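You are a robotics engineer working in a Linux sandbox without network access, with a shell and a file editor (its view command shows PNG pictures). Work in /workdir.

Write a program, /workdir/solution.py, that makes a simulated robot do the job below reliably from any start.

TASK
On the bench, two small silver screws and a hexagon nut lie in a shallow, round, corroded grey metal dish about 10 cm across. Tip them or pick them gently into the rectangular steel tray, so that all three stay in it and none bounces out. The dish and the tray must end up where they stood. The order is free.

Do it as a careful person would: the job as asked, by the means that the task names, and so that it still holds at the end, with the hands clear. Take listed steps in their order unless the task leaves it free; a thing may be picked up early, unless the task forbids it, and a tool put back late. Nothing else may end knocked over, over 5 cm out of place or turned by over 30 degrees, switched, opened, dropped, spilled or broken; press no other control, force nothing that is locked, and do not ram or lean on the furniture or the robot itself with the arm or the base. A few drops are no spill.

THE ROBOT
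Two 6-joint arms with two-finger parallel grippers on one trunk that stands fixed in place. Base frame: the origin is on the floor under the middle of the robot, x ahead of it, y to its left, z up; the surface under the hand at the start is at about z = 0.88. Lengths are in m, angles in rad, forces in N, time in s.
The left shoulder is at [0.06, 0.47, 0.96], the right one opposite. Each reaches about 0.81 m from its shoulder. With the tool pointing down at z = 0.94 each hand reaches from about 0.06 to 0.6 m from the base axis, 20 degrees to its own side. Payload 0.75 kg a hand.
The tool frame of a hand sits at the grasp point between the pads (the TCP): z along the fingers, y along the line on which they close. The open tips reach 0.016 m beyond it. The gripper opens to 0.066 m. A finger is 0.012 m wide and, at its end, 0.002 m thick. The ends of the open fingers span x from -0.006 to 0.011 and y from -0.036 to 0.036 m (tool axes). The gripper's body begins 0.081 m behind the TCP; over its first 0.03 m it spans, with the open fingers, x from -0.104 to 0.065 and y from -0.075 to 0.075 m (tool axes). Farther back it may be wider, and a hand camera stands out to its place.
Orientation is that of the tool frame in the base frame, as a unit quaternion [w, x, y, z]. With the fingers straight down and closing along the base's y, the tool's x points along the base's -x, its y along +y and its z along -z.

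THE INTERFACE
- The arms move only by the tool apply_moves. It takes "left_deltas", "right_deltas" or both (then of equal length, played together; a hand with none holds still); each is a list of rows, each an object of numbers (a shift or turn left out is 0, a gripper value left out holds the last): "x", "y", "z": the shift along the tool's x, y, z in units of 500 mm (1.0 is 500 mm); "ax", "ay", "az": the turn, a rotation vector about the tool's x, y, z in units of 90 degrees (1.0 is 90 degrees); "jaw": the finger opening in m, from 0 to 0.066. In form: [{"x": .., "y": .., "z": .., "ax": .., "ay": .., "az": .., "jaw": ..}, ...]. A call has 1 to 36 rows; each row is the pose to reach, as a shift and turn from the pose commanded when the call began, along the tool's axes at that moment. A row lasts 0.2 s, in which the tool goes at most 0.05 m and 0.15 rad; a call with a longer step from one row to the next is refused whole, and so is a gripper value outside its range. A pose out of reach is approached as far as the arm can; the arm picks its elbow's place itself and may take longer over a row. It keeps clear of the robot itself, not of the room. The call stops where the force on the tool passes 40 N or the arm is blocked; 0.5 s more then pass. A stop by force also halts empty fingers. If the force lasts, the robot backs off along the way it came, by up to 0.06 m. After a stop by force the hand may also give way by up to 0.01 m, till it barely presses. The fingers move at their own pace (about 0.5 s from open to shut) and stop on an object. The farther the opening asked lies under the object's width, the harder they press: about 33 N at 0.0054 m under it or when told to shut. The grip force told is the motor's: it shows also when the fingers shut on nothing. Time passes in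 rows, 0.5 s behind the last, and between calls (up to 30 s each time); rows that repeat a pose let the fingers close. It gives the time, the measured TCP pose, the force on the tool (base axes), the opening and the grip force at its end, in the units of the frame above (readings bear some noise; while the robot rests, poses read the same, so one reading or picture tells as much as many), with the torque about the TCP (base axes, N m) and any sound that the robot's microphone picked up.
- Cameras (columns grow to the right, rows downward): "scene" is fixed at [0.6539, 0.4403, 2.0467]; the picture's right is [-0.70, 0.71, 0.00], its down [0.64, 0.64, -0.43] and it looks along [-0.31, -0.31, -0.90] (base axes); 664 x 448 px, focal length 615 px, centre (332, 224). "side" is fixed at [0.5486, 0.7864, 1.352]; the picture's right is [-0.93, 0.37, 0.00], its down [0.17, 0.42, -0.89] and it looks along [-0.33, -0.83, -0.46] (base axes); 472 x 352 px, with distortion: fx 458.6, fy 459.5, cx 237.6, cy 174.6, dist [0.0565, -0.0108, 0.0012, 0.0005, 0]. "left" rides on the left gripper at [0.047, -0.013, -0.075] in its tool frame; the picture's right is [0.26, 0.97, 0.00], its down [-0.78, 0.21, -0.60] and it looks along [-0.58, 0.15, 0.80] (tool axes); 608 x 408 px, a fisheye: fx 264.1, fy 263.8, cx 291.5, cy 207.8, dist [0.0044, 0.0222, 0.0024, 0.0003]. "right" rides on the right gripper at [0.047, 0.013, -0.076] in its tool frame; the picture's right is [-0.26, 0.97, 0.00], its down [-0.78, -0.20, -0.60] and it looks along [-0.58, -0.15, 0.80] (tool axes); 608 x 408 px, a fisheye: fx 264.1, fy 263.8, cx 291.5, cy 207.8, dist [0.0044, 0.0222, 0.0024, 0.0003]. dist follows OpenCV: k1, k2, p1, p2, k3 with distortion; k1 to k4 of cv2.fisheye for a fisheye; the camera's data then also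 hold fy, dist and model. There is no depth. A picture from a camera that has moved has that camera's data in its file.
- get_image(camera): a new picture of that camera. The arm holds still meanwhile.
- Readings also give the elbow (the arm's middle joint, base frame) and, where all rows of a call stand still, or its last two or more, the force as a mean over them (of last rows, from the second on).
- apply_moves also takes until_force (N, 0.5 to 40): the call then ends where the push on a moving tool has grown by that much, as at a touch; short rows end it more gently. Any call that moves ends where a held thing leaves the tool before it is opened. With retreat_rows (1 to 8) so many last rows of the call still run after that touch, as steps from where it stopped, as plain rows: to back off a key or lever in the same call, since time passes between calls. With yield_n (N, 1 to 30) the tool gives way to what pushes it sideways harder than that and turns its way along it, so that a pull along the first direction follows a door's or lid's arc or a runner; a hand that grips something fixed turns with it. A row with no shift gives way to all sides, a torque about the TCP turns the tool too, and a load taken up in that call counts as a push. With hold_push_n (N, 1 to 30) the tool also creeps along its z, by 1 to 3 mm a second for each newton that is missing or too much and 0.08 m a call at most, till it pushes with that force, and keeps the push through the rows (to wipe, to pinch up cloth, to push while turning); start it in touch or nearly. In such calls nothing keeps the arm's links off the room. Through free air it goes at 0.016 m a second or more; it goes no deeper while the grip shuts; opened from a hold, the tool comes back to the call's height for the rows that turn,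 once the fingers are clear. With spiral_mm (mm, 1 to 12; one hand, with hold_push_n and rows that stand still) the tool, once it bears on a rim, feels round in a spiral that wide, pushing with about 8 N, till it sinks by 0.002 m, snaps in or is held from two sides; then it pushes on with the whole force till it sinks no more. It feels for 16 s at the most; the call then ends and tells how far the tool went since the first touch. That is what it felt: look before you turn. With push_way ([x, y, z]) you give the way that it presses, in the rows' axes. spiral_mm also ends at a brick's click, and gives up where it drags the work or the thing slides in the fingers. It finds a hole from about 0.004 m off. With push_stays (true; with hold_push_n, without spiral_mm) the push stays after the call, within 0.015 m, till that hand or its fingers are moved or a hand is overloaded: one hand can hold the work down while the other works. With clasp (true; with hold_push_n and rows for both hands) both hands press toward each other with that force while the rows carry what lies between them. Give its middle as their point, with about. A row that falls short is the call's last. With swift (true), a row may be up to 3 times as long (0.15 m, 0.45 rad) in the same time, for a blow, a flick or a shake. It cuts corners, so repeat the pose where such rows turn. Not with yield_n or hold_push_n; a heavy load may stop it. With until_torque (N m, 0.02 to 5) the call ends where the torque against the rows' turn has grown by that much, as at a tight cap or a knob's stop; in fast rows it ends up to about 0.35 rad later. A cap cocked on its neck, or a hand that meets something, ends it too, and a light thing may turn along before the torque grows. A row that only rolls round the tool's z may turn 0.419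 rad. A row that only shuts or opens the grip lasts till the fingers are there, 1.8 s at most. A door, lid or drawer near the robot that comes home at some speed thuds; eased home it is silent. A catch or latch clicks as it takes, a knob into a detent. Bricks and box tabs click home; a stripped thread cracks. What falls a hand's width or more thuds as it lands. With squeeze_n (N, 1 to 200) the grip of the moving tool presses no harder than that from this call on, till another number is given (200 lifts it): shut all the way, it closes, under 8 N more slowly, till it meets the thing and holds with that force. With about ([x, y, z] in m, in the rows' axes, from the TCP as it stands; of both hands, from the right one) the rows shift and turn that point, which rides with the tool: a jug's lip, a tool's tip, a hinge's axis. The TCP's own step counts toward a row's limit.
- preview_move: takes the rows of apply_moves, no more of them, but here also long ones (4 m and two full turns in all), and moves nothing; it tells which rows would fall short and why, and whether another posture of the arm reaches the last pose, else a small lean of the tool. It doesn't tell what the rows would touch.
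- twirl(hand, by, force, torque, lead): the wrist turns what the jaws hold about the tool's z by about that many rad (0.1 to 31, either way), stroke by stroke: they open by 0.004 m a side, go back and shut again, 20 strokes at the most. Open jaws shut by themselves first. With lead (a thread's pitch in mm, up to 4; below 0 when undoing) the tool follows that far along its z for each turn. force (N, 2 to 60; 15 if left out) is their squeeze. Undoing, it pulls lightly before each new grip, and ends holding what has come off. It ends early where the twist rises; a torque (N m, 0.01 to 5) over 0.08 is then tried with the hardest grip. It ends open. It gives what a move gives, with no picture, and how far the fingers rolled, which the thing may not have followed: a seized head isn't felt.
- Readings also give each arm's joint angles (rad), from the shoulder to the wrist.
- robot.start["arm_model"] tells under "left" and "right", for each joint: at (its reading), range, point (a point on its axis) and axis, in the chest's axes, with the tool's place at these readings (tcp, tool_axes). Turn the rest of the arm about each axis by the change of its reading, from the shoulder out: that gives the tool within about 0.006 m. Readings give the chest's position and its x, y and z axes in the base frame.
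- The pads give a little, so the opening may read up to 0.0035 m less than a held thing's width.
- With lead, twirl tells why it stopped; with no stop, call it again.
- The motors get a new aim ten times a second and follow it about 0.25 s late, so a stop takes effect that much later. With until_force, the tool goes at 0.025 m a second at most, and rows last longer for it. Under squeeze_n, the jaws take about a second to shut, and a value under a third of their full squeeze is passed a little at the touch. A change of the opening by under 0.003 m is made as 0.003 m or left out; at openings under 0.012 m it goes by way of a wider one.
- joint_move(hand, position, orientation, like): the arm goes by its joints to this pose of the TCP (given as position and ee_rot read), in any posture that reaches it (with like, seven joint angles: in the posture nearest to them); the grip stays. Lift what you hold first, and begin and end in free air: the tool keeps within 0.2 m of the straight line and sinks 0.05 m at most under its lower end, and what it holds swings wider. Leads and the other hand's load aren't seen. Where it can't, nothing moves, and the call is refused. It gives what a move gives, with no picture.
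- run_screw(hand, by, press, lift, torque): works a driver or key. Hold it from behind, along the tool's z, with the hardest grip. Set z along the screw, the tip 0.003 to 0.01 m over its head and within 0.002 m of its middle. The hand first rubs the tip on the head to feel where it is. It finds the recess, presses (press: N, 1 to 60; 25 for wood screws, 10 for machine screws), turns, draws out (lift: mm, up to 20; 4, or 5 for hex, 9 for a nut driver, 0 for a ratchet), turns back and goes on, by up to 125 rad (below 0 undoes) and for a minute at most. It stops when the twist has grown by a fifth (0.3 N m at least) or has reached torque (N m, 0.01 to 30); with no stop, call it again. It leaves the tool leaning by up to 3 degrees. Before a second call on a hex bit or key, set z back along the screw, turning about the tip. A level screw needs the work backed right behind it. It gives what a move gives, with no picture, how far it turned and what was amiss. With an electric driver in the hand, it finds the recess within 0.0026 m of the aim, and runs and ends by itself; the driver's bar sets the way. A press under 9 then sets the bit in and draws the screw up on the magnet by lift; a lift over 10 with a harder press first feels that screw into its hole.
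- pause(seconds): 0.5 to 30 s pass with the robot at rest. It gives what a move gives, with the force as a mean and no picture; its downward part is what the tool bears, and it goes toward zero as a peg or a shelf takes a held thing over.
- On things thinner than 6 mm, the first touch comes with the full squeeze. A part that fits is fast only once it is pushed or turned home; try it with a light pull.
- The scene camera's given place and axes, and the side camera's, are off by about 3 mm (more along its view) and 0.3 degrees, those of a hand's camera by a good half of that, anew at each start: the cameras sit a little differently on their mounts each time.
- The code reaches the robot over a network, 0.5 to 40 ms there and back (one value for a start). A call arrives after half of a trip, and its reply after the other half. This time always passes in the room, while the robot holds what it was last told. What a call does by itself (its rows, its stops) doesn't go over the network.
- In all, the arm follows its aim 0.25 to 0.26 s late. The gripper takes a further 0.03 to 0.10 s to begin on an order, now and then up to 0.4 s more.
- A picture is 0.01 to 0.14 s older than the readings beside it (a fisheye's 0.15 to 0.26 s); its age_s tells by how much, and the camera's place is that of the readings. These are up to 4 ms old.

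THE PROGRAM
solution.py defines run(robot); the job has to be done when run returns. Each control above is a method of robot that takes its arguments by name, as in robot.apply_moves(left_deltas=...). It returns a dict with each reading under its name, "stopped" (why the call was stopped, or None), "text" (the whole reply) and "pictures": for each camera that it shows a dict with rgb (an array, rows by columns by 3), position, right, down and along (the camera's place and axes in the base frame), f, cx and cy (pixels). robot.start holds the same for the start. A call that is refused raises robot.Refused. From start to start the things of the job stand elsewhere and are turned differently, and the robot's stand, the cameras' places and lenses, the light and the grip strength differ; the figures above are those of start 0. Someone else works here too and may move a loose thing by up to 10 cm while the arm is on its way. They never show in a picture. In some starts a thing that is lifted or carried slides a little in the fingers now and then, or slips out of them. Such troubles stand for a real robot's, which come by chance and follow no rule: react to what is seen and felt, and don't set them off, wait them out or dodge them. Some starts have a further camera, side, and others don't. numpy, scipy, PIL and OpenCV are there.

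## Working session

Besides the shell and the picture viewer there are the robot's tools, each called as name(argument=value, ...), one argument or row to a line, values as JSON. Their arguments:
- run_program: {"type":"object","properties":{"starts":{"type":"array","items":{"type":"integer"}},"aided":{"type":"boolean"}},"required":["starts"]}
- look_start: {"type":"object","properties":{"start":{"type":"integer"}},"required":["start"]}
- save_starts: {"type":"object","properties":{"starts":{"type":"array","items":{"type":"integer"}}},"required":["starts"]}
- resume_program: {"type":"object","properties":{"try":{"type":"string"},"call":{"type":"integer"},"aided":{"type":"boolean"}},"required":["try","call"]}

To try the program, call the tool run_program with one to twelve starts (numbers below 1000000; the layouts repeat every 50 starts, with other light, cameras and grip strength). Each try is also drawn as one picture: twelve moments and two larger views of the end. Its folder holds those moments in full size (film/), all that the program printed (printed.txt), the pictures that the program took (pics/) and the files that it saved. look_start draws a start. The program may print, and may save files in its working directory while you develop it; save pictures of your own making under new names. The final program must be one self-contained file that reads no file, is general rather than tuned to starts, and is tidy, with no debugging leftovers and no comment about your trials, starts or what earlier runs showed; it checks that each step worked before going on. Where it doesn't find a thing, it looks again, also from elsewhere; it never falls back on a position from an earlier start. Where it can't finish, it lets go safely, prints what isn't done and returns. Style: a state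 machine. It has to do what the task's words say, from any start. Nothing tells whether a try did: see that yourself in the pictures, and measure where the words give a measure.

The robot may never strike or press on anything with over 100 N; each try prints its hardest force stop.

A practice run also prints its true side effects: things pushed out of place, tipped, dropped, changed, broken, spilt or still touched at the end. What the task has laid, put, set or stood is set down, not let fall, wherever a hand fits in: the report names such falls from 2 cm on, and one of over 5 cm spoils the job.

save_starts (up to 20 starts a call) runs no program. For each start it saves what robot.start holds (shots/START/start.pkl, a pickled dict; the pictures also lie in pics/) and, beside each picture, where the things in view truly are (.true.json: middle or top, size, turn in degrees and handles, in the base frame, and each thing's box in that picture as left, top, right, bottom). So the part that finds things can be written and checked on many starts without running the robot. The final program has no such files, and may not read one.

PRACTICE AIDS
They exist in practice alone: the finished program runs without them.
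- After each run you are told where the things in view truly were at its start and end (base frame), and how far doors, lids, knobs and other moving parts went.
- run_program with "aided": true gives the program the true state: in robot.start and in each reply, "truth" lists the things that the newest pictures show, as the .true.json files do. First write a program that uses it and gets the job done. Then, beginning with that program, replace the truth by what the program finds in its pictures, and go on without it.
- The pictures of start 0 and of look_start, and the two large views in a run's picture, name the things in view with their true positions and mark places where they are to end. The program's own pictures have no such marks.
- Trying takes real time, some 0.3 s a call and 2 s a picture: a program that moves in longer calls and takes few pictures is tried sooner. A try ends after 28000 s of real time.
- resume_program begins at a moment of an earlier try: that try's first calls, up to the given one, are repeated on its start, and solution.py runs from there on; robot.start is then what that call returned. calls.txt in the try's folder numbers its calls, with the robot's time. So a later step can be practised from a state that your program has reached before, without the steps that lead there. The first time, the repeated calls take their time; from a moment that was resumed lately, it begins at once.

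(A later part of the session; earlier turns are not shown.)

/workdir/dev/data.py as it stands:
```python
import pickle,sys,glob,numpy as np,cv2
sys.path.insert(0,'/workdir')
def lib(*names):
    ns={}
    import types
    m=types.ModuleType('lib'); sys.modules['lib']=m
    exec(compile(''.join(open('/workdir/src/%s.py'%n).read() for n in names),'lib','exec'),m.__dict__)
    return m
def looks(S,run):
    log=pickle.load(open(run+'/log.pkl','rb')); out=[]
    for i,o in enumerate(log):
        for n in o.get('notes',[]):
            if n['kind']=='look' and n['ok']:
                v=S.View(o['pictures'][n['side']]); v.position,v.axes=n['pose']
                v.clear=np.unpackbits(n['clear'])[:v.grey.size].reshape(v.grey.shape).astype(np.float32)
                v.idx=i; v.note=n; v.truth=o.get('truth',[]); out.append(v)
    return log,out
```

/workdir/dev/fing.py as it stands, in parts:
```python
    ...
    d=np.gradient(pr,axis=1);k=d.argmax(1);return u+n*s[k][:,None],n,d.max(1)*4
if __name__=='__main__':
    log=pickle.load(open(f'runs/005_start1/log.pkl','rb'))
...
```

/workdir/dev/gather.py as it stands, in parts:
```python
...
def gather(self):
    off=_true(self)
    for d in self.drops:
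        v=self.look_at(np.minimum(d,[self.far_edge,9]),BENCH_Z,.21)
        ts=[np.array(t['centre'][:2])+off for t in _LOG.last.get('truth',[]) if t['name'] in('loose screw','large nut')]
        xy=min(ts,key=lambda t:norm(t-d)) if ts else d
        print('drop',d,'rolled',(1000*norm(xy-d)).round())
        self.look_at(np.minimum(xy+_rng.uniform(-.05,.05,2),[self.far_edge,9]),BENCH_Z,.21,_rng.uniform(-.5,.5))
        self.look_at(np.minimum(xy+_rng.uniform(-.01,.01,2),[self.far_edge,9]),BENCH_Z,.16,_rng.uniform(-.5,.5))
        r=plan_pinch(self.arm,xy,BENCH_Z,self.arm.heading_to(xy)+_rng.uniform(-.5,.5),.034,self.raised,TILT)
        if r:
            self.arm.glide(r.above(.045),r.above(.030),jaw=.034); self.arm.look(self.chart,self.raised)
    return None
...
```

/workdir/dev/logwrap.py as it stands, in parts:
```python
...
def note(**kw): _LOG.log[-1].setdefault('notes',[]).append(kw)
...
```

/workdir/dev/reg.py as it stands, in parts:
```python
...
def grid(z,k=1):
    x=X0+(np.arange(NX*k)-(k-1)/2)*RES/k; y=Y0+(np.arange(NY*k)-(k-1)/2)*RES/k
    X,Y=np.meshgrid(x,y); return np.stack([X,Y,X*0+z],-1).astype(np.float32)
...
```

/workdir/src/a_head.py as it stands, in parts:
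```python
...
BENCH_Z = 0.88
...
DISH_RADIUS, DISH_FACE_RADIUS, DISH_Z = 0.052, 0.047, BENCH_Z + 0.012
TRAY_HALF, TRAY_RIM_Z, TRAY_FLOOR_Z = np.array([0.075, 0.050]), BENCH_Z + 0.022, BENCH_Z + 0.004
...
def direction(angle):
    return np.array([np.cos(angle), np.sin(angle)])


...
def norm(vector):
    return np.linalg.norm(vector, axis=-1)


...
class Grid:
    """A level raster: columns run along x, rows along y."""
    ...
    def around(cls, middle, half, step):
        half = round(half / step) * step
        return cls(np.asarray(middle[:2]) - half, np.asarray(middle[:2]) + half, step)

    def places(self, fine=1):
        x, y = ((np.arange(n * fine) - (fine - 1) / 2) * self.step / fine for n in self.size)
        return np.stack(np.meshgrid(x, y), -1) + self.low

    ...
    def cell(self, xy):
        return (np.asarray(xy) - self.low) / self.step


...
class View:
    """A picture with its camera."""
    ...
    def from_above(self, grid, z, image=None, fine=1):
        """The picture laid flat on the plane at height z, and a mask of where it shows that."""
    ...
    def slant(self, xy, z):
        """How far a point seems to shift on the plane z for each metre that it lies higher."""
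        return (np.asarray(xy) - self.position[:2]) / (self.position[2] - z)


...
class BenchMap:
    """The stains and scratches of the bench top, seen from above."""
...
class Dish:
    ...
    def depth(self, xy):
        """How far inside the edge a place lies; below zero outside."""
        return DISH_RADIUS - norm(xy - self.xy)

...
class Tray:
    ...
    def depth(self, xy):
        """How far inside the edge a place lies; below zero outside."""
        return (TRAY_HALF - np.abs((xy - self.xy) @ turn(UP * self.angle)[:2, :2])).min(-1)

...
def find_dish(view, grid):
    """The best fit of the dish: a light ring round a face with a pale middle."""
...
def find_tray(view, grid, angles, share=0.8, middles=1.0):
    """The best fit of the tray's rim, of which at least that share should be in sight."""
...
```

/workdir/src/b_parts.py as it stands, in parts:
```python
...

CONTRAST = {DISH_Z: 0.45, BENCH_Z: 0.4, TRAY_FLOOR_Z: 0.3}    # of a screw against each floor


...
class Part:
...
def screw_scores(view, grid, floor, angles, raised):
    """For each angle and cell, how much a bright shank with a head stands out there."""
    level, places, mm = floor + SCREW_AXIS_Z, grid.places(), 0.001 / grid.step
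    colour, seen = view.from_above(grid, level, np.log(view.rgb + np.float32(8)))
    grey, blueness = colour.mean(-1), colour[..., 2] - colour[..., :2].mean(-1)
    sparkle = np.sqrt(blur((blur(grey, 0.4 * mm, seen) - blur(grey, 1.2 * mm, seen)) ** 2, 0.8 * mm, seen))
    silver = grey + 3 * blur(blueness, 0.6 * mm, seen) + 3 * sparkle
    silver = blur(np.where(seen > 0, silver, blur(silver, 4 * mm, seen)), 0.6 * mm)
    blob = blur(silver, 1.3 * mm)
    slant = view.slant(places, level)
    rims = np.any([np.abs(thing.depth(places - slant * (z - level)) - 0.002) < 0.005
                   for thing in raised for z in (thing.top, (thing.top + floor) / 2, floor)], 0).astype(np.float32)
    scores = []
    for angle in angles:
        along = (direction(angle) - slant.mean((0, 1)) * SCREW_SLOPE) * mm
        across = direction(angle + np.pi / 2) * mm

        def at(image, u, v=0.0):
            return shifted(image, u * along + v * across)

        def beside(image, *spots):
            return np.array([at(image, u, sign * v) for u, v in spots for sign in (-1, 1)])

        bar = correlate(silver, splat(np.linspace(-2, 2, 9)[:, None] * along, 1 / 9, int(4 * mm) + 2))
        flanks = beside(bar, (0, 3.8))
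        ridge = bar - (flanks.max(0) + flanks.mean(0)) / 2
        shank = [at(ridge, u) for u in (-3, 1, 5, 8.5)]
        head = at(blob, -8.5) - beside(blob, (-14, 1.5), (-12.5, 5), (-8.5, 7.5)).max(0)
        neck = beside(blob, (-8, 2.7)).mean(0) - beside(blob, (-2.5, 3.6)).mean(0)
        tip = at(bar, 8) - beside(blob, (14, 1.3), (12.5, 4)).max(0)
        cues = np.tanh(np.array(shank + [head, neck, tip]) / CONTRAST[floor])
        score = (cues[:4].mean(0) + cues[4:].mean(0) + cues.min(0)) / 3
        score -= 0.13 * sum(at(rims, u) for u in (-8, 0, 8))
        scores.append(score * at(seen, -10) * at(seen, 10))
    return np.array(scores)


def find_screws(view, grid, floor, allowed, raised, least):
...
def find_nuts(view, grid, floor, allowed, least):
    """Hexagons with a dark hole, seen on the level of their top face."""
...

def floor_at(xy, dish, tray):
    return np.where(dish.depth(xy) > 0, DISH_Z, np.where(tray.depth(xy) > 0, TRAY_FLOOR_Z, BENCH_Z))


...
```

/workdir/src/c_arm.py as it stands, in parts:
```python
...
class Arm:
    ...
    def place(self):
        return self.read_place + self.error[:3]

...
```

```bash
cd /workdir && cat > dev/when.py <<'E'
import pickle,sys,numpy as np
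np.set_printoptions(precision=3,suppress=True,linewidth=170)
for run in sys.argv[1:]:
    log=pickle.load(open(run+'/log.pkl','rb')); prev={}; pp=None
    for i,o in enumerate(log):
        for t in o.get('truth',[]):
            if t['name'] in('corroded end plate','steel parts tray'):
                c=np.array(t['centre'])
                if t['name'] in prev and np.linalg.norm(c-prev[t['name']][1])>.01:
                    j=prev[t['name']][0]
                    print(run[-8:],'calls',j,'->',i,t['name'][:8],prev[t['name']][1],'->',c,o['call'][0],'t',o.get('time_s'))
                    for k in range(max(j-1,1),i+1):
                        if 'left_position' in log[k]: print('      ',k,log[k]['call'][0],np.array(log[k]['left_position']),'w',log[k]['left_gripper_width'])
                prev[t['name']]=(i,c)
E
python dev/when.py runs/010* runs/00[789]*; grep -h rolled runs/010*/out.txt | awk '{print $NF}' | tr '\n' ' '
```

```text
start100 calls 55 -> 56 steel pa [0.395 0.3   0.891] -> [0.458 0.303 0.891] apply_moves t 97.0
       54 pause [0.393 0.209 0.961] w 0.0656
       56 apply_moves [0.389 0.217 0.926] w 0.0336
_start83 calls 29 -> 30 steel pa [0.396 0.132 0.891] -> [0.456 0.137 0.891] apply_moves t 55.5
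       28 apply_moves [ 0.418 -0.053  0.908] w 0.0216
       29 apply_moves [ 0.419 -0.054  0.937] w 0.0216
       30 apply_moves [0.351 0.061 0.938] w 0.0
_start86 calls 18 -> 19 steel pa [0.349 0.181 0.891] -> [0.332 0.115 0.891] apply_moves t 40.0
       17 apply_moves [0.378 0.274 0.938] w 0.0397
       18 apply_moves [0.379 0.277 0.958] w 0.0397
       19 apply_moves [ 0.418 -0.003  0.999] w 0.0657
_start87 calls 65 -> 66 steel pa [0.298 0.094 0.891] -> [0.319 0.117 0.891] apply_moves t 108.8
       64 pause [0.356 0.136 1.006] w 0.0659
       66 apply_moves [0.391 0.148 0.958] w 0.0659
_start88 calls 46 -> 47 steel pa [0.412 0.288 0.891] -> [0.453 0.221 0.891] apply_moves t 86.5
       45 apply_moves [0.293 0.208 0.931] w 0.0397
       46 apply_moves [0.293 0.209 0.951] w 0.0397
       47 apply_moves [0.399 0.11  0.999] w 0.0659
_start89 calls 32 -> 33 steel pa [0.422 0.241 0.891] -> [0.463 0.289 0.891] apply_moves t 63.4
       31 apply_moves [0.313 0.257 0.941] w 0.0403
       32 apply_moves [0.314 0.258 0.959] w 0.0403
       33 apply_moves [ 0.412 -0.01   1.003] w 0.0661
6.0 9.0 14.0 6.0 6.0 1.0 13.0 33.0 2.0 10.0 3.0 4.0 4.0 5.0 14.0 1.0 110.0 18.0 1.0 9.0 1.0 2.0 7.0 4.0 23.0 3.0 10.0 8.0 13.0 1.0 11.0 26.0 2.0 2.0 8.0 19.0 
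```

```bash
cd /workdir && cat > dev/t_parts.py <<'E'
import sys,time,os; sys.path.insert(0,'/workdir/dev')
from data import *
S=lib('a_head','b_parts')
def cases(pattern,where):
    cache='/tmp/cases_%s_%s.pkl'%(where,''.join(c for c in pattern if c.isalnum()))
    if os.path.exists(cache): return pickle.load(open(cache,'rb'))
    out=[]
    for run in sorted(glob.glob(pattern)):
        log,vs=looks(S,run)
        tr={t['name']:np.array(t['centre'][:2]) for o in log[::-1] for t in o.get('truth',[])}; tr0=dict(tr)
        if len(vs)>40: vs=vs[:24]+vs[24::5]
        for k,v in enumerate(vs):
            if v.note['width']<.023: continue
            for o in log[:v.idx+1]:
                for t in o.get('truth',[]): tr[t['name']]=np.array(t['centre'][:2])
            (_,D,_),(_,T,a)=v.note['raised']; D=S.Dish(D); T=S.Tray(T+tr['steel parts tray']-tr0['steel parts tray'],a)
            near=np.linalg.norm(v.note['place'][:2]-D.xy)<np.linalg.norm(v.note['place'][:2]-T.xy)
            if where=='dish' and not near or where=='tray' and (near or v.note['width']<.05): continue
            if where=='dish':
                if np.linalg.norm(v.note['place'][:2]-D.xy)>.09: continue
                d=S.find_dish(v,S.Grid.around(D.xy,.065,.001)); D=d if d.score>.6 else D
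            if where=='tray':
                if np.linalg.norm(v.note['place'][:2]-T.xy)>.1: continue
                t=S.find_tray(v,S.Grid.around(T.xy,.11,.0015),T.angle+np.radians([-5,-2.5,0,2.5,5])); T=t if t.score>.7 else T
            off=(T.xy-tr['steel parts tray']) if where=='tray' else D.xy-tr['corroded end plate']
            if where=='bench':
                w=np.linalg.norm(v.note['place'][:2]-D.xy); w=w/(w+np.linalg.norm(v.note['place'][:2]-T.xy)); off=(1-w)*off+w*(T.xy-tr['steel parts tray'])
            z={'dish':.896,'tray':.888,'bench':.884}[where]
            parts=[('nut' if 'nut' in t['name'] else 'screw',np.array(t['centre'][:2])+off) for t in v.truth if t['name'] in('loose screw','large nut') and abs(t['centre'][2]-z)<.002]
            parts+=[('edge',np.array(t['centre'][:2])+off) for t in v.truth if t['name']=='large nut' and abs(t['centre'][2]-z-.007)<.002]
            if where=='bench' and not parts and not (run.endswith('75') and k>20): continue
            v.truth=None; v.note={'place':v.note['place'],'width':v.note['width']}; v.clear=v.clear.astype(np.uint8); v.grey=None
            out.append((run,k,v,D,T,parts))
    pickle.dump(out,open(cache,'wb')); return out
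def ready(v):
    import copy; v=copy.copy(v); v.grey=cv2.cvtColor(v.rgb,cv2.COLOR_RGB2GRAY).astype(np.float32); v.clear=v.clear.astype(np.float32); return v
def crop(v,p):
    g=S.Grid.around(p.xy,.025,.00025); f,s=v.from_above(g,p.floor+.004,v.rgb.astype(np.float32)); im=np.ascontiguousarray(np.clip(f[...,::-1]*1.1,0,255).astype(np.uint8))
    for u,c in ((-.011,(0,0,255)),(.011,(0,255,0))): cv2.circle(im,tuple(g.cell(p.xy+u*S.direction(p.angle)).round().astype(int)),2,c,-1)
    im=im[::-1].copy(); cv2.putText(im,'%s %.2f'%(p.kind,p.score),(3,14),0,.5,(0,255,255)); return im
def one(c):
    run,k,v,D,T,parts=c; v=ready(v); res=[]
    hov='hover' if v.note['width']<.05 else 'look'
    mid={'dish':D.xy,'tray':T.xy,'bench':v.note['place'][:2]}[where]; R={'dish':.052,'tray':.085,'bench':.11 if hov=='look' else .03}[where]
    g=S.Grid.around(mid,R+.016,.0007); P=g.places()
    ok={'dish':D.depth(P)>0,'tray':T.depth(P)>.006,'bench':(D.depth(P)<0)&(T.depth(P)<0)&(P[...,0]<D.xy[0]+.09)}[where]&(S.norm(P-mid)<R)
    fl={'dish':S.DISH_Z,'tray':S.TRAY_FLOOR_Z,'bench':S.BENCH_Z}[where]
    for kind in kinds:
        got=S.find_screws(v,g,fl,ok,[D,T],.2) if kind=='screw' else S.find_nuts(v,g,fl,ok,.15)
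        for kk,xy in parts:
            m=[p for p in got if np.linalg.norm(p.xy-xy)<.009]; got=[p for p in got if np.linalg.norm(p.xy-xy)>=(.009 if kk==kind else .014)]
            if kk!=kind: continue
            _,s=v.from_above(S.Grid.around(xy,.012,.002),fl+.004)
            if s.min()<1 or S.norm(xy-mid)>R-.005: continue
            p=m[0] if m else S.Part(kind,xy,fl,0,0); res.append((kind,hov,p.score,1000*(p.xy-xy),crop(v,p),run[-3:],k))
        if got: res.append(('false '+kind,hov,got[0].score,np.zeros(2),crop(v,got[0]),run[-3:],k))
    return res
if __name__=='__main__':
    import multiprocessing as mp
    cv2.setNumThreads(1)
    where=sys.argv[2]; kinds=sys.argv[3:] or ('screw','nut'); C=cases(sys.argv[1],where); t0=time.time()
    with mp.Pool(2) as P: R=[r for l in P.map(one,C,4) for r in l]
    np.set_printoptions(precision=2,suppress=True,linewidth=170)
    for k in sorted({r[:2] for r in R}):
        a=np.array([[r[2],*r[3]] for r in R if r[:2]==k]); print(k,len(a),'score',np.percentile(a[:,0],[0,2,5,50,95,98,100]),*(('mean',np.nanmean(a[:,1:],0),'sd',np.nanstd(a[:,1:],0)) if 'false' not in k[0] else ()))
    print(len(C),'views',(time.time()-t0)/len(C))
    rows=[[r[4] for r in sorted((r for r in R if r[0]==k),key=lambda r:-r[2] if 'false' in k else r[2])[:16]] for k in sorted({r[0] for r in R})]
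    rows=[r+[r[0]*0]*(16-len(r)) for r in rows]
    cv2.imwrite('/tmp/%s.png'%where,np.vstack([np.hstack(r[i:i+8]) for r in rows for i in (0,8)]))
E
OMP_NUM_THREADS=1 python dev/t_parts.py 'runs/00[789]*' tray screw; OMP_NUM_THREADS=1 python dev/t_parts.py 'runs/0[01][09]*' bench
```

```text
('false screw', 'look') 65 score [0.22 0.22 0.23 0.28 0.34 0.36 0.38]
('screw', 'look') 106 score [0.   0.   0.3  0.77 0.9  0.92 0.92] mean [ 0.09 -0.45] sd [1.11 1.18]
132 views 0.4618240612925905
('false nut', 'hover') 25 score [0.15 0.16 0.16 0.18 0.23 0.24 0.25]
('false nut', 'look') 164 score [0.15 0.17 0.19 0.25 0.38 0.41 0.48]
('false screw', 'hover') 25 score [0.21 0.22 0.23 0.28 0.58 0.62 0.64]
('false screw', 'look') 114 score [0.21 0.23 0.23 0.55 0.78 0.82 0.83]
('nut', 'hover') 10 score [0.71 0.71 0.72 0.8  0.81 0.82 0.82] mean [0.63 0.34] sd [0.69 0.66]
('nut', 'look') 46 score [0.67 0.68 0.69 0.78 0.83 0.84 0.84] mean [0.69 0.28] sd [0.85 0.77]
('screw', 'hover') 23 score [0.   0.3  0.68 0.87 0.95 0.95 0.96] mean [ 1.05 -0.41] sd [1.19 0.87]
('screw', 'look') 99 score [0.   0.21 0.42 0.82 0.94 0.95 0.96] mean [ 0.63 -0.02] sd [1.23 0.93]
228 views 0.5802039023031268
```

View /tmp/tray.png

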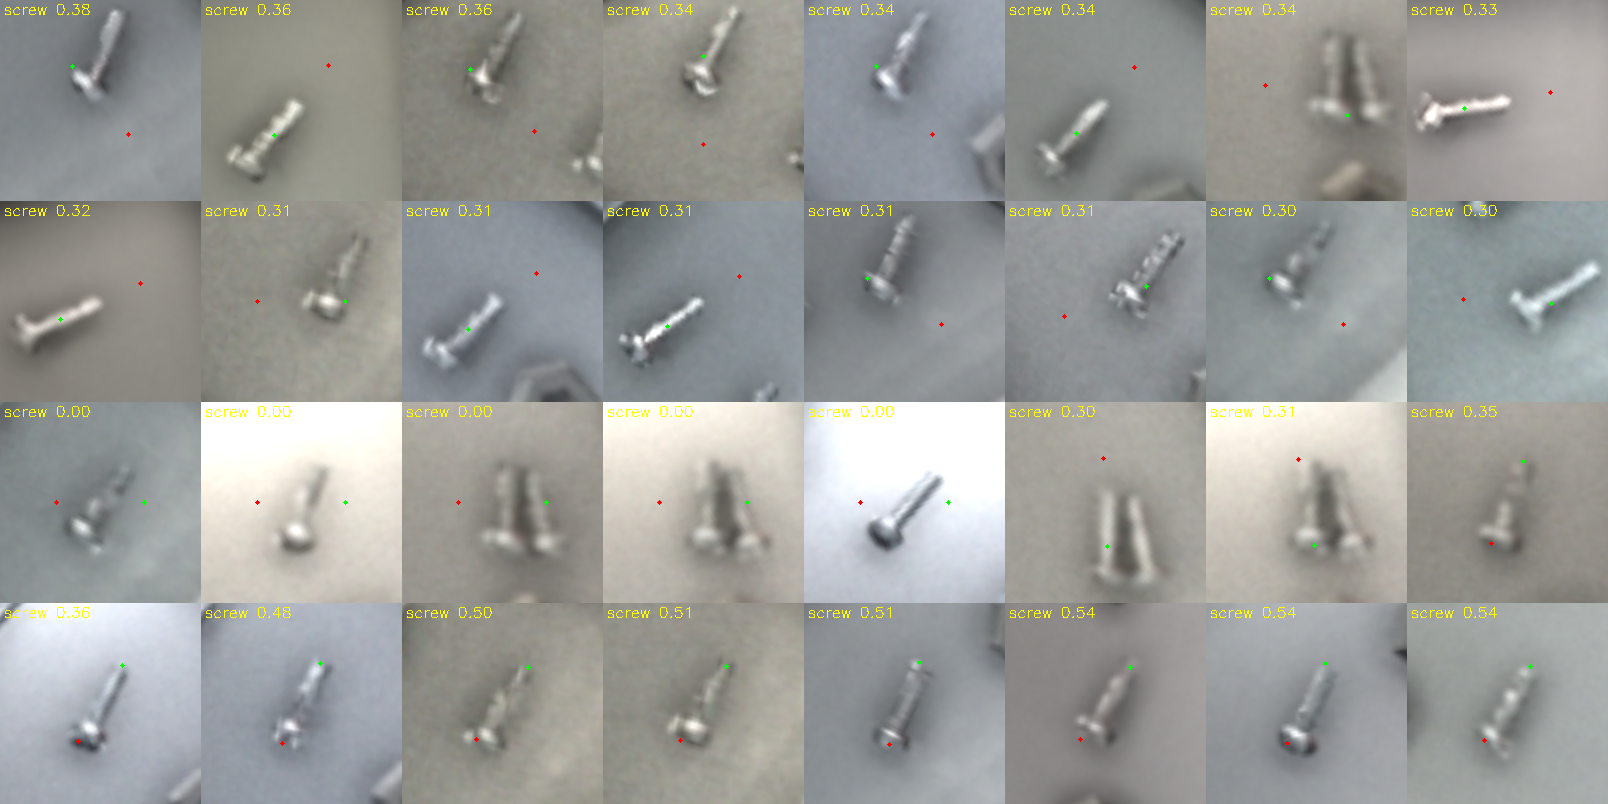

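View /tmp/bench.png

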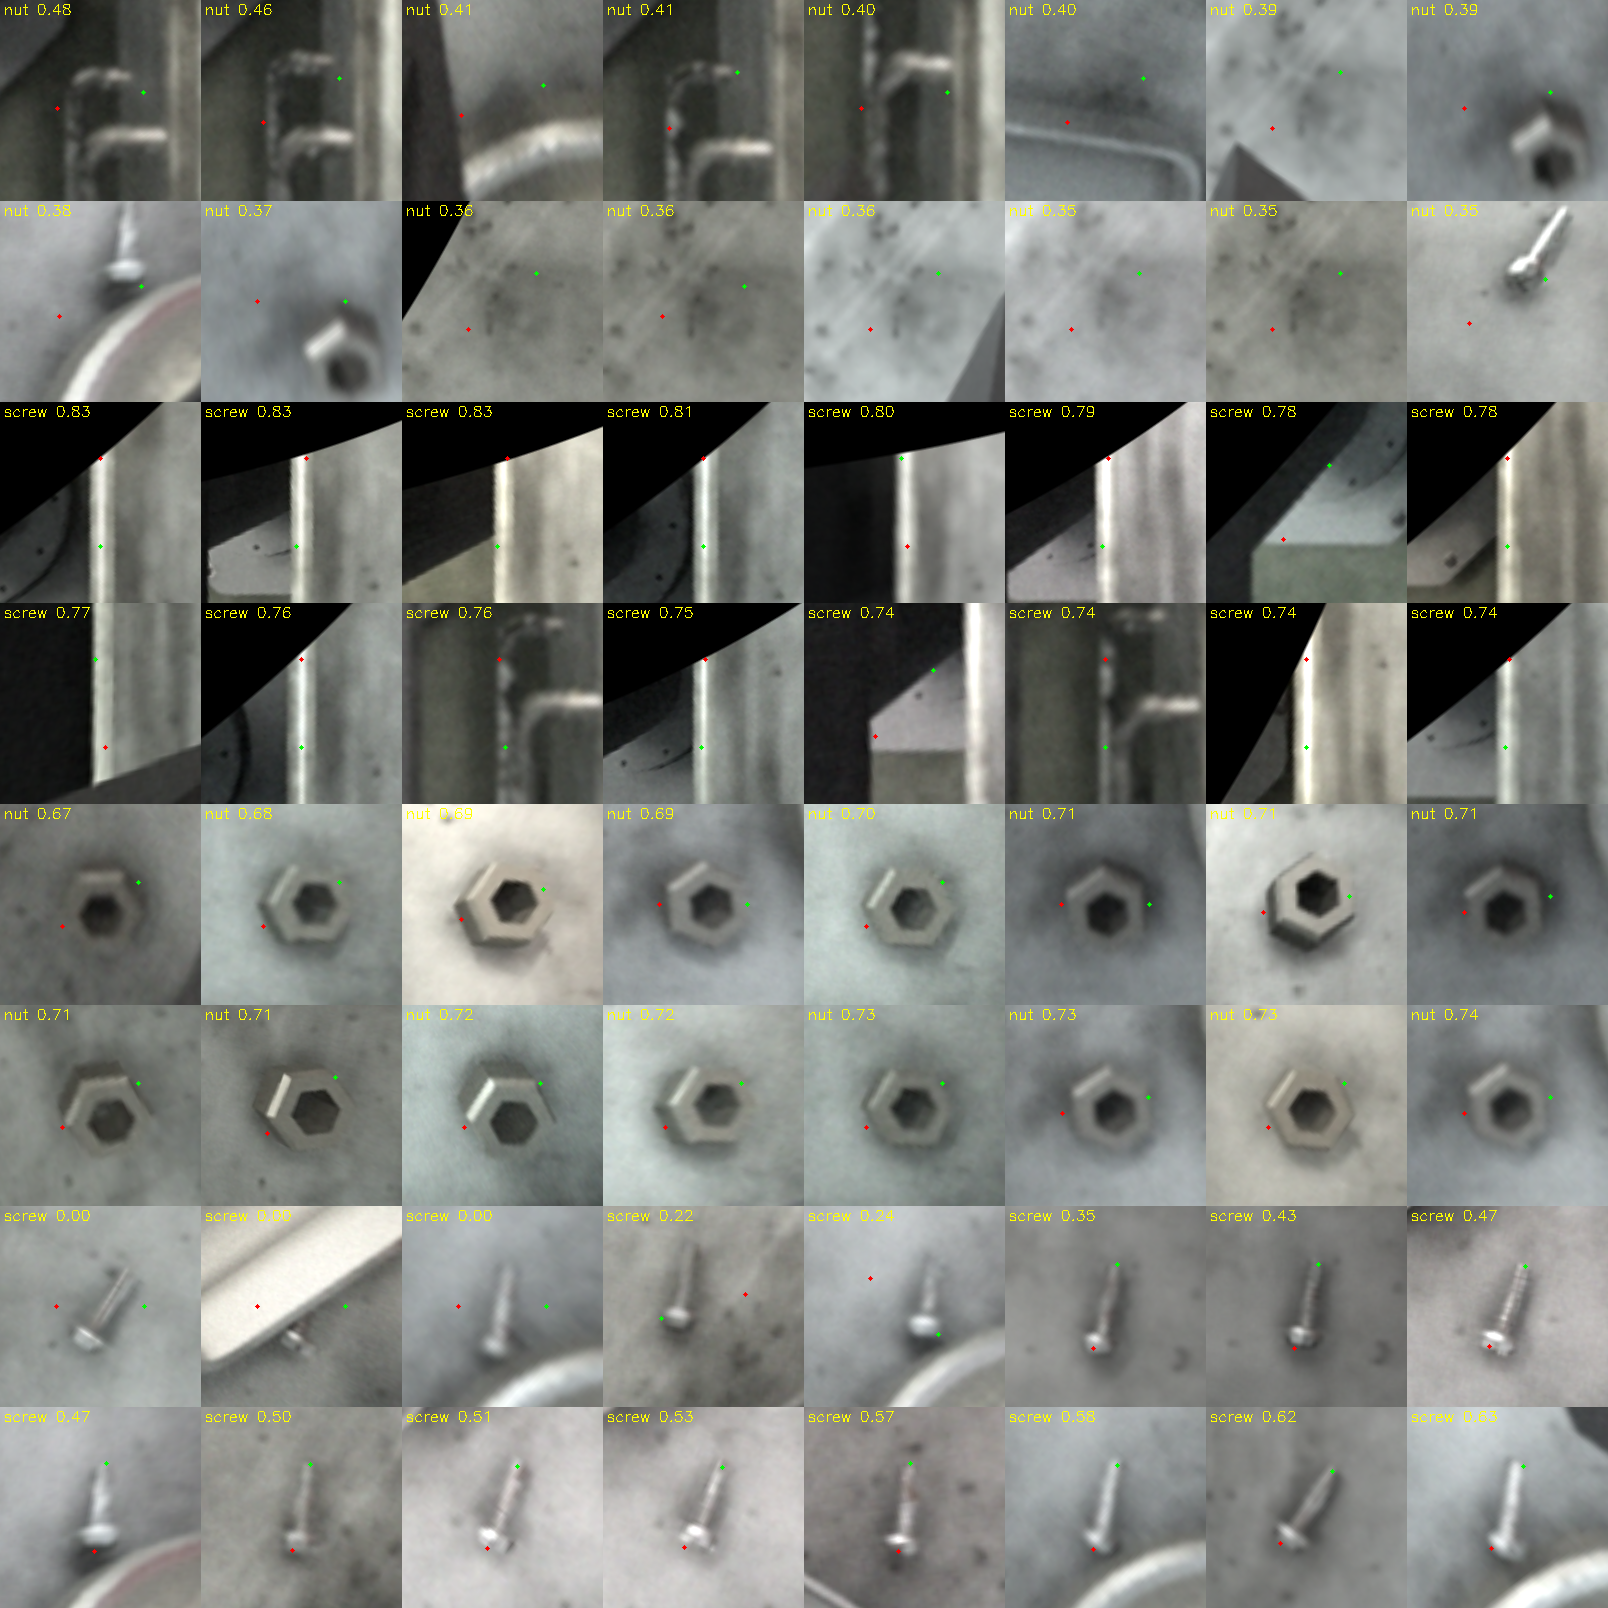

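```bash
cd /workdir && cat > dev/patches.py <<'E'
"""Builds a set of flattened log-colour patches: true screws and distractors, for each floor."""
import sys; sys.path.insert(0,'/workdir/dev')
from t_parts import *
out={}
for where,pat in (('tray','runs/0[01][0789]*'),('bench','runs/0[01][09]*'),('dish','runs/0[01][0789]*')):
    C=cases(pat,where); print(where,len(C))
E
OMP_NUM_THREADS=1 python dev/patches.py; ls -la /tmp/cases_*; cp src/b_parts.py /tmp/b_parts_old.py; OMP_NUM_THREADS=1 python dev/t_parts.py 'runs/0[01][0789]*' dish screw
```

```text
tray 151
bench 228
dish 351
-rw-r--r-- 1 agent agent 226418892 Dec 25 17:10 /tmp/cases_bench_runs00109.pkl
-rw-r--r-- 1 agent agent 348557521 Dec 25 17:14 /tmp/cases_dish_runs0010789.pkl
-rw-r--r-- 1 agent agent 149952188 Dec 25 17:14 /tmp/cases_tray_runs0010789.pkl
-rw-r--r-- 1 agent agent 131085403 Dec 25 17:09 /tmp/cases_tray_runs00789.pkl
('false screw', 'hover') 130 score [0.23 0.25 0.26 0.3  0.35 0.36 0.48]
('false screw', 'look') 208 score [0.22 0.23 0.24 0.29 0.33 0.34 0.36]
('screw', 'hover') 162 score [0.52 0.67 0.7  0.87 0.94 0.95 0.95] mean [ 0.7  -0.41] sd [1.36 1.09]
('screw', 'look') 271 score [0.61 0.73 0.78 0.86 0.93 0.94 0.95] mean [ 1.11 -0.29] sd [0.93 0.65]
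351 views 0.2683994084002286
```

```bash
cd /workdir && rm /tmp/cases_tray_runs00789.pkl && cat > dev/tune.py <<'E'
import sys; sys.path.insert(0,'/workdir/dev')
from t_parts import *
import multiprocessing as mp
blur,shifted,correlate,splat,direction=S.blur,S.shifted,S.correlate,S.splat,S.direction
def dark_near(v,g):
    flat,seen=v.from_above(g,S.BENCH_Z)
    shade=cv2.morphologyEx(blur(flat,2),cv2.MORPH_CLOSE,np.ones((13,13)))
    return cv2.dilate((shade<0.45*np.median(flat[seen>0])).astype(np.uint8),np.ones((41,41)))>0
def build(where,pat):
    f='/tmp/patch_%s.pkl'%where
    if os.path.exists(f): return pickle.load(open(f,'rb'))
    pos,neg=[],[]; fl={'dish':S.DISH_Z,'tray':S.TRAY_FLOOR_Z,'bench':S.BENCH_Z}[where]; lv=fl+.004
    for n,(run,k,v,D,T,parts) in enumerate(cases(pat,where)):
        v=ready(v); img=np.log(v.rgb+np.float32(8))
        def patch(g):
            P=g.places(); c,s=v.from_above(g,lv,img); sl=v.slant(P,lv)
            rims=np.any([np.abs(t.depth(P-sl*(z-lv))-.002)<.005 for t in (D,T) for z in (t.top,(t.top+fl)/2,fl)],0).astype(np.float32)
            return c,s,sl.mean((0,1)),rims
        mid={'tray':T.xy,'bench':v.note['place'][:2]}[where]; R={'tray':.085,'bench':.11}[where]
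        sc=[xy for kk,xy in parts if kk=='screw']
        for xy in sc:
            g=S.Grid.around(xy,.026,.0007)
            if S.norm(xy-mid)>R-.005 or v.from_above(S.Grid.around(xy,.012,.002),lv)[1].min()<1: continue
            if sum(S.norm(xy-o)<.016 for o in sc)>1 or where=='bench' and -T.depth(xy)<.012: continue
            pos.append((patch(g),S.norm(g.places()-xy)<.004))
        if n%3==0 and v.note['width']>.05:
            g=S.Grid.around(mid,R+.016,.0007); P=g.places()
            ok={'tray':T.depth(P)>.006,'bench':(D.depth(P)<0)&(T.depth(P)<0)&(P[...,0]<D.xy[0]+.09)}[where]&(S.norm(P-mid)<R)
            for kk,xy in parts: ok&=S.norm(P-xy)>.014
            if where=='bench': ok&=~dark_near(v,g)
            neg.append((patch(g),ok))
    pickle.dump((pos,neg),open(f,'wb')); return pos,neg
def score(item,p):
    (colour,seen,slant,rims),ok=item; mm=1/.7
    grey, blueness = colour.mean(-1), colour[..., 2] - colour[..., :2].mean(-1)
    sparkle = np.sqrt(blur((blur(grey, p['s1'] * mm, seen) - blur(grey, p['s2'] * mm, seen)) ** 2, p['s3'] * mm, seen))
    silver = p['wg']*grey + p['wb'] * blur(blueness, 0.6 * mm, seen) + p['ws']*(np.log(sparkle+p['eps']) if p['eps'] else sparkle)
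    silver = blur(np.where(seen > 0, silver, blur(silver, 4 * mm, seen)), 0.6 * mm)
    blob = blur(silver, 1.3 * mm); best=-9; F=p['F']
    for angle in np.radians(np.arange(0,360,12)):
        along = (direction(angle) - slant * S.SCREW_SLOPE) * mm
        across = direction(angle + np.pi / 2) * mm
        def at(image, u, v=0.0): return shifted(image, u * along + v * across)
        def beside(image, *spots): return np.array([at(image, u, sign * v) for u, v in spots for sign in (-1, 1)])
        bar = correlate(silver, splat(np.linspace(-2, 2, 9)[:, None] * along, 1 / 9, int(4 * mm) + 2))
        flanks = beside(bar, (0, 3.8+F))
        ridge = bar - (flanks.max(0) + flanks.mean(0)) / 2
        shank = [at(ridge, u) for u in (-3, 1, 5, 8.5)]
        head = at(blob, -8.5) - beside(blob, (-14-F, 1.5), (-12.5-F, 5+F), (-8.5, 7.5+F)).max(0)
        neck = beside(blob, (-8, 2.7)).mean(0) - beside(blob, (-2.5, 3.6+F)).mean(0)
        tip = at(bar, 8) - beside(blob, (14+F, 1.3), (12.5+F, 4+F)).max(0)
        cues = np.tanh(np.array(shank + [head, neck, tip]) / p['C'])
        s = (cues[:4].mean(0) + cues[4:].mean(0) + cues.min(0)) / 3
        s -= 0.13 * sum(at(rims, u) for u in (-8, 0, 8))
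        best=max(best,(s * at(seen, -10) * at(seen, 10)*ok).max())
    return best
BASE=dict(wg=1,wb=3,ws=3,eps=0,s1=.4,s2=1.2,s3=.8,F=0,C=.3)
def ev(a):
    where,d=a; p={**BASE,**d}; pos,neg=DATA[where]
    t=np.array([score(i,p) for i in pos]); f=np.array([score(i,p) for i in neg])
    return '%s %s true %s false %s'%(where,d,np.percentile(t,[0,2,5,10,50]).round(2),np.percentile(f,[50,90,100]).round(2))
DATA={'tray':build('tray','runs/0[01][0789]*'),'bench':build('bench','runs/0[01][09]*')}
if __name__=='__main__':
    cv2.setNumThreads(1); print({k:(len(a),len(b)) for k,(a,b) in DATA.items()})
    V=eval(sys.argv[1])
    with mp.Pool(2) as P:
        for r in P.imap(ev,[(w,d) for d in V for w in ('tray','bench')]): print(r,flush=True)
E
time OMP_NUM_THREADS=1 python dev/tune.py "[{},dict(wg=0,wb=0,ws=1,eps=.004,F=1.5,C=.6),dict(wg=1,wb=3,ws=.3,eps=.004,F=1,C=.4),dict(wg=.5,wb=3,ws=.3,eps=.004,F=1,C=.3,s2=.8),dict(wg=1,wb=3,ws=.6,eps=.004,F=1,C=.5,s2=.8)]"
```

```text
{'tray': (103, 51), 'bench': (127, 56)}
tray {} true [0.15 0.28 0.45 0.51 0.77] false [0.19 0.28 0.36]
bench {} true [0.   0.25 0.51 0.67 0.9 ] false [0.26 0.57 0.69]
tray {'wg': 0, 'wb': 0, 'ws': 1, 'eps': 0.004, 'F': 1.5, 'C': 0.6} true [0.7  0.82 0.87 0.94 0.97] false [0.4  0.5  0.53]
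bench {'wg': 0, 'wb': 0, 'ws': 1, 'eps': 0.004, 'F': 1.5, 'C': 0.6} true [0.25 0.61 0.78 0.84 0.94] false [0.69 0.8  0.86]
tray {'wg': 1, 'wb': 3, 'ws': 0.3, 'eps': 0.004, 'F': 1, 'C': 0.4} true [0.47 0.64 0.7  0.75 0.87] false [0.28 0.36 0.48]
bench {'wg': 1, 'wb': 3, 'ws': 0.3, 'eps': 0.004, 'F': 1, 'C': 0.4} true [0.06 0.5  0.7  0.75 0.9 ] false [0.36 0.6  0.72]
tray {'wg': 0.5, 'wb': 3, 'ws': 0.3, 'eps': 0.004, 'F': 1, 'C': 0.3, 's2': 0.8} true [0.63 0.66 0.71 0.77 0.87] false [0.26 0.33 0.4 ]
bench {'wg': 0.5, 'wb': 3, 'ws': 0.3, 'eps': 0.004, 'F': 1, 'C': 0.3, 's2': 0.8} true [0.13 0.57 0.71 0.75 0.89] false [0.35 0.56 0.76]
tray {'wg': 1, 'wb': 3, 'ws': 0.6, 'eps': 0.004, 'F': 1, 'C': 0.5, 's2': 0.8} true [0.7  0.75 0.79 0.84 0.93] false [0.3  0.38 0.47]
bench {'wg': 1, 'wb': 3, 'ws': 0.6, 'eps': 0.004, 'F': 1, 'C': 0.5, 's2': 0.8} true [0.18 0.65 0.79 0.82 0.93] false [0.41 0.61 0.76]
real	4m8.360s
user	7m24.752s
sys	0m1.247s
```

```bash
cd /workdir && python - <<'E'
p='src/b_parts.py'; s=open(p).read()
s=s.replace('''CONTRAST = {DISH_Z: 0.45, BENCH_Z: 0.4, TRAY_FLOOR_Z: 0.3}    # of a screw against each floor
''','''GRAIN = {DISH_Z: 0.02, BENCH_Z: 0.008, TRAY_FLOOR_Z: 0.004}    # the fine detail of each bare floor
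''')
s=s.replace('''    sparkle = np.sqrt(blur((blur(grey, 0.4 * mm, seen) - blur(grey, 1.2 * mm, seen)) ** 2, 0.8 * mm, seen))
    silver = grey + 3 * blur(blueness, 0.6 * mm, seen) + 3 * sparkle
''','''    sparkle = np.sqrt(blur((blur(grey, 0.4 * mm, seen) - blur(grey, 0.8 * mm, seen)) ** 2, 0.8 * mm, seen))
    silver = grey + 3 * blur(blueness, 0.6 * mm, seen) + 0.6 * np.log(sparkle + GRAIN[floor])
''')
s=s.replace("(0, 3.8))","(0, 4.6))").replace("(-14, 1.5), (-12.5, 5), (-8.5, 7.5)","(-15, 1.5), (-13.5, 6), (-8.5, 8.5)").replace("(-2.5, 3.6)","(-2.5, 4.4)").replace("(14, 1.3), (12.5, 4)","(15, 1.3), (13.5, 5)").replace("/ CONTRAST[floor]","/ 0.5")
s=s.replace('''def floor_at(''','''def open_bench(view, grid):
    """Where nothing dark lies near: neither the bench's edge, nor a tool, nor a finger."""
    flat, seen = view.from_above(grid, BENCH_Z)
    mm = 0.001 / grid.step
    shade = cv2.morphologyEx(blur(flat, 1.5 * mm), cv2.MORPH_CLOSE, np.ones((int(12 * mm),) * 2))
    dark = shade < 0.45 * np.median(flat[seen > 0])
    return cv2.distanceTransform(np.uint8(~dark), cv2.DIST_L2, 5) > 16 * mm


def floor_at(''')
open(p,'w').write(s)
p='dev/t_parts.py'; s=open(p).read()
s=s.replace("    for kind in kinds:\n","    if where=='bench' and hov=='look': ok&=S.open_bench(v,g)\n    for kind in kinds:\n")
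s=s.replace("if s.min()<1 or S.norm(xy-mid)>R-.005: continue","if s.min()<1 or S.norm(xy-mid)>R-.005 or not ok[tuple(g.cell(xy).round().astype(int)[::-1])]: continue")
open(p,'w').write(s)
E
export OMP_NUM_THREADS=1; python dev/t_parts.py 'runs/0[01][0789]*' dish screw; python dev/t_parts.py 'runs/0[01][0789]*' tray screw; python dev/t_parts.py 'runs/0[01][09]*' bench screw
```

```text
('false screw', 'hover') 135 score [0.26 0.26 0.27 0.31 0.39 0.44 0.47]
('false screw', 'look') 215 score [0.22 0.23 0.24 0.3  0.34 0.36 0.46]
('screw', 'hover') 162 score [0.69 0.74 0.77 0.92 0.96 0.96 0.97] mean [ 0.77 -0.23] sd [1.29 1.18]
('screw', 'look') 271 score [0.69 0.77 0.83 0.9  0.95 0.96 0.97] mean [ 1.07 -0.09] sd [0.93 0.76]
351 views 0.24658490110326697
('false screw', 'look') 107 score [0.21 0.22 0.24 0.34 0.46 0.49 0.6 ]
('screw', 'look') 109 score [0.   0.57 0.7  0.92 0.96 0.97 0.97] mean [ 0.45 -0.47] sd [0.81 1.24]
151 views 0.41526197597680503
('false screw', 'hover') 35 score [0.25 0.26 0.26 0.34 0.63 0.68 0.75]
('false screw', 'look') 152 score [0.21 0.23 0.25 0.38 0.74 0.77 0.81]
('screw', 'hover') 23 score [0.41 0.59 0.83 0.95 0.97 0.98 0.98] mean [ 1.12 -0.54] sd [1.28 1.75]
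('screw', 'look') 99 score [0.48 0.58 0.72 0.9  0.97 0.97 0.98] mean [0.68 0.03] sd [0.83 0.85]
228 views 0.6884399411971109
```

View /tmp/bench.png

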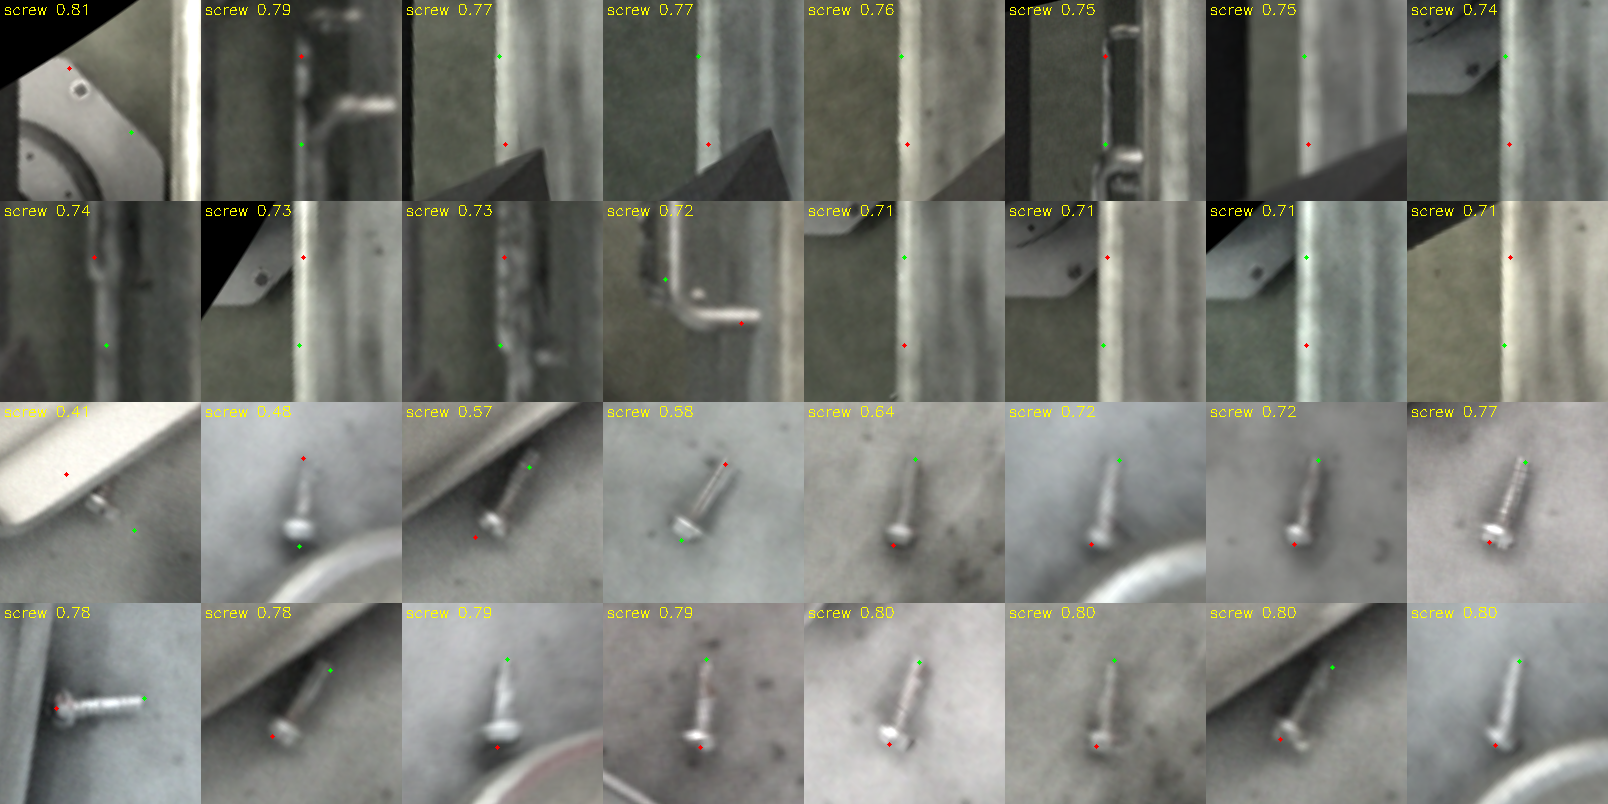

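```bash
cd /workdir && cat > /tmp/front.py <<'E'
import sys; sys.path.insert(0,'/workdir/dev')
from data import *
S=lib('a_head')
ims=[]
for run in sorted(glob.glob('runs/0[01][0789]*')):
    log=pickle.load(open(run+'/log.pkl','rb'))
    o=next(o for o in log[1:] if o['call'][0]=='get_image'); v=S.View(o['pictures']['scene'])
    dx=[t['centre'][0] for t in log[0]['truth'] if t['name'].startswith('corroded')][0]
    G=S.BenchMap.GRID; flat,_=v.from_above(G,.88,np.log(v.grey+8),fine=2)
    rise=np.diff(np.median(S.blur(flat,2),axis=0))[:len(flat[0])//2]
    print(run[-3:],'%.0f %.2f %.2f |'%(1000*(G.place((rise.argmax(),0))[0]-dx),rise.max(),np.delete(rise,range(max(rise.argmax()-8,0),rise.argmax()+8)).max()),end=' ')
    if len(ims)<3: ims.append(v.from_above(G,.88,v.rgb.astype(np.float32),fine=2)[0][::-1,:,::-1])
cv2.imwrite('/tmp/a.png',np.hstack(ims))
E
python /tmp/front.py
```

```text
t50 -230 0.15 0.14 | t52 -200 0.16 0.04 | t53 -220 0.23 0.13 | t54 -233 0.18 0.14 | t55 -184 0.20 0.07 | t56 -189 0.19 0.13 | t57 -188 0.25 0.10 | t58 -258 0.17 0.15 | t59 -189 0.40 0.14 | t60 -223 0.23 0.10 | t61 -194 0.20 0.11 | t62 -264 0.25 0.09 | t63 -187 0.28 0.09 | t65 -286 0.17 0.16 | t66 -212 0.25 0.14 | t67 -223 0.23 0.15 | t68 -211 0.29 0.12 | t73 -188 0.22 0.09 | t64 -268 0.29 0.12 | t69 -190 0.21 0.10 | t70 -220 0.24 0.14 | t71 -230 0.19 0.12 | t72 -192 0.16 0.11 | t74 -192 0.19 0.07 | t75 -224 0.29 0.09 | t76 -220 0.27 0.07 | t77 -233 0.17 0.13 | t78 -205 0.24 0.12 | t79 -188 0.09 0.08 | t80 -187 0.17 0.12 | 100 -222 0.22 0.13 | 102 -190 0.22 0.11 | 103 -226 0.19 0.12 | t81 -186 0.27 0.05 | t82 -212 0.23 0.15 | t83 -188 0.18 0.15 | t84 -189 0.09 0.08 | t85 -192 0.11 0.07 | t86 -220 0.25 0.09 | t87 -233 0.24 0.14 | t88 -217 0.24 0.10 | t89 -187 0.11 0.08 | [ WARN:0@17.761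] global loadsave.cpp:1063 imwrite_ Unsupported depth image for selected encoder is fallbacked to CV_8U.
```

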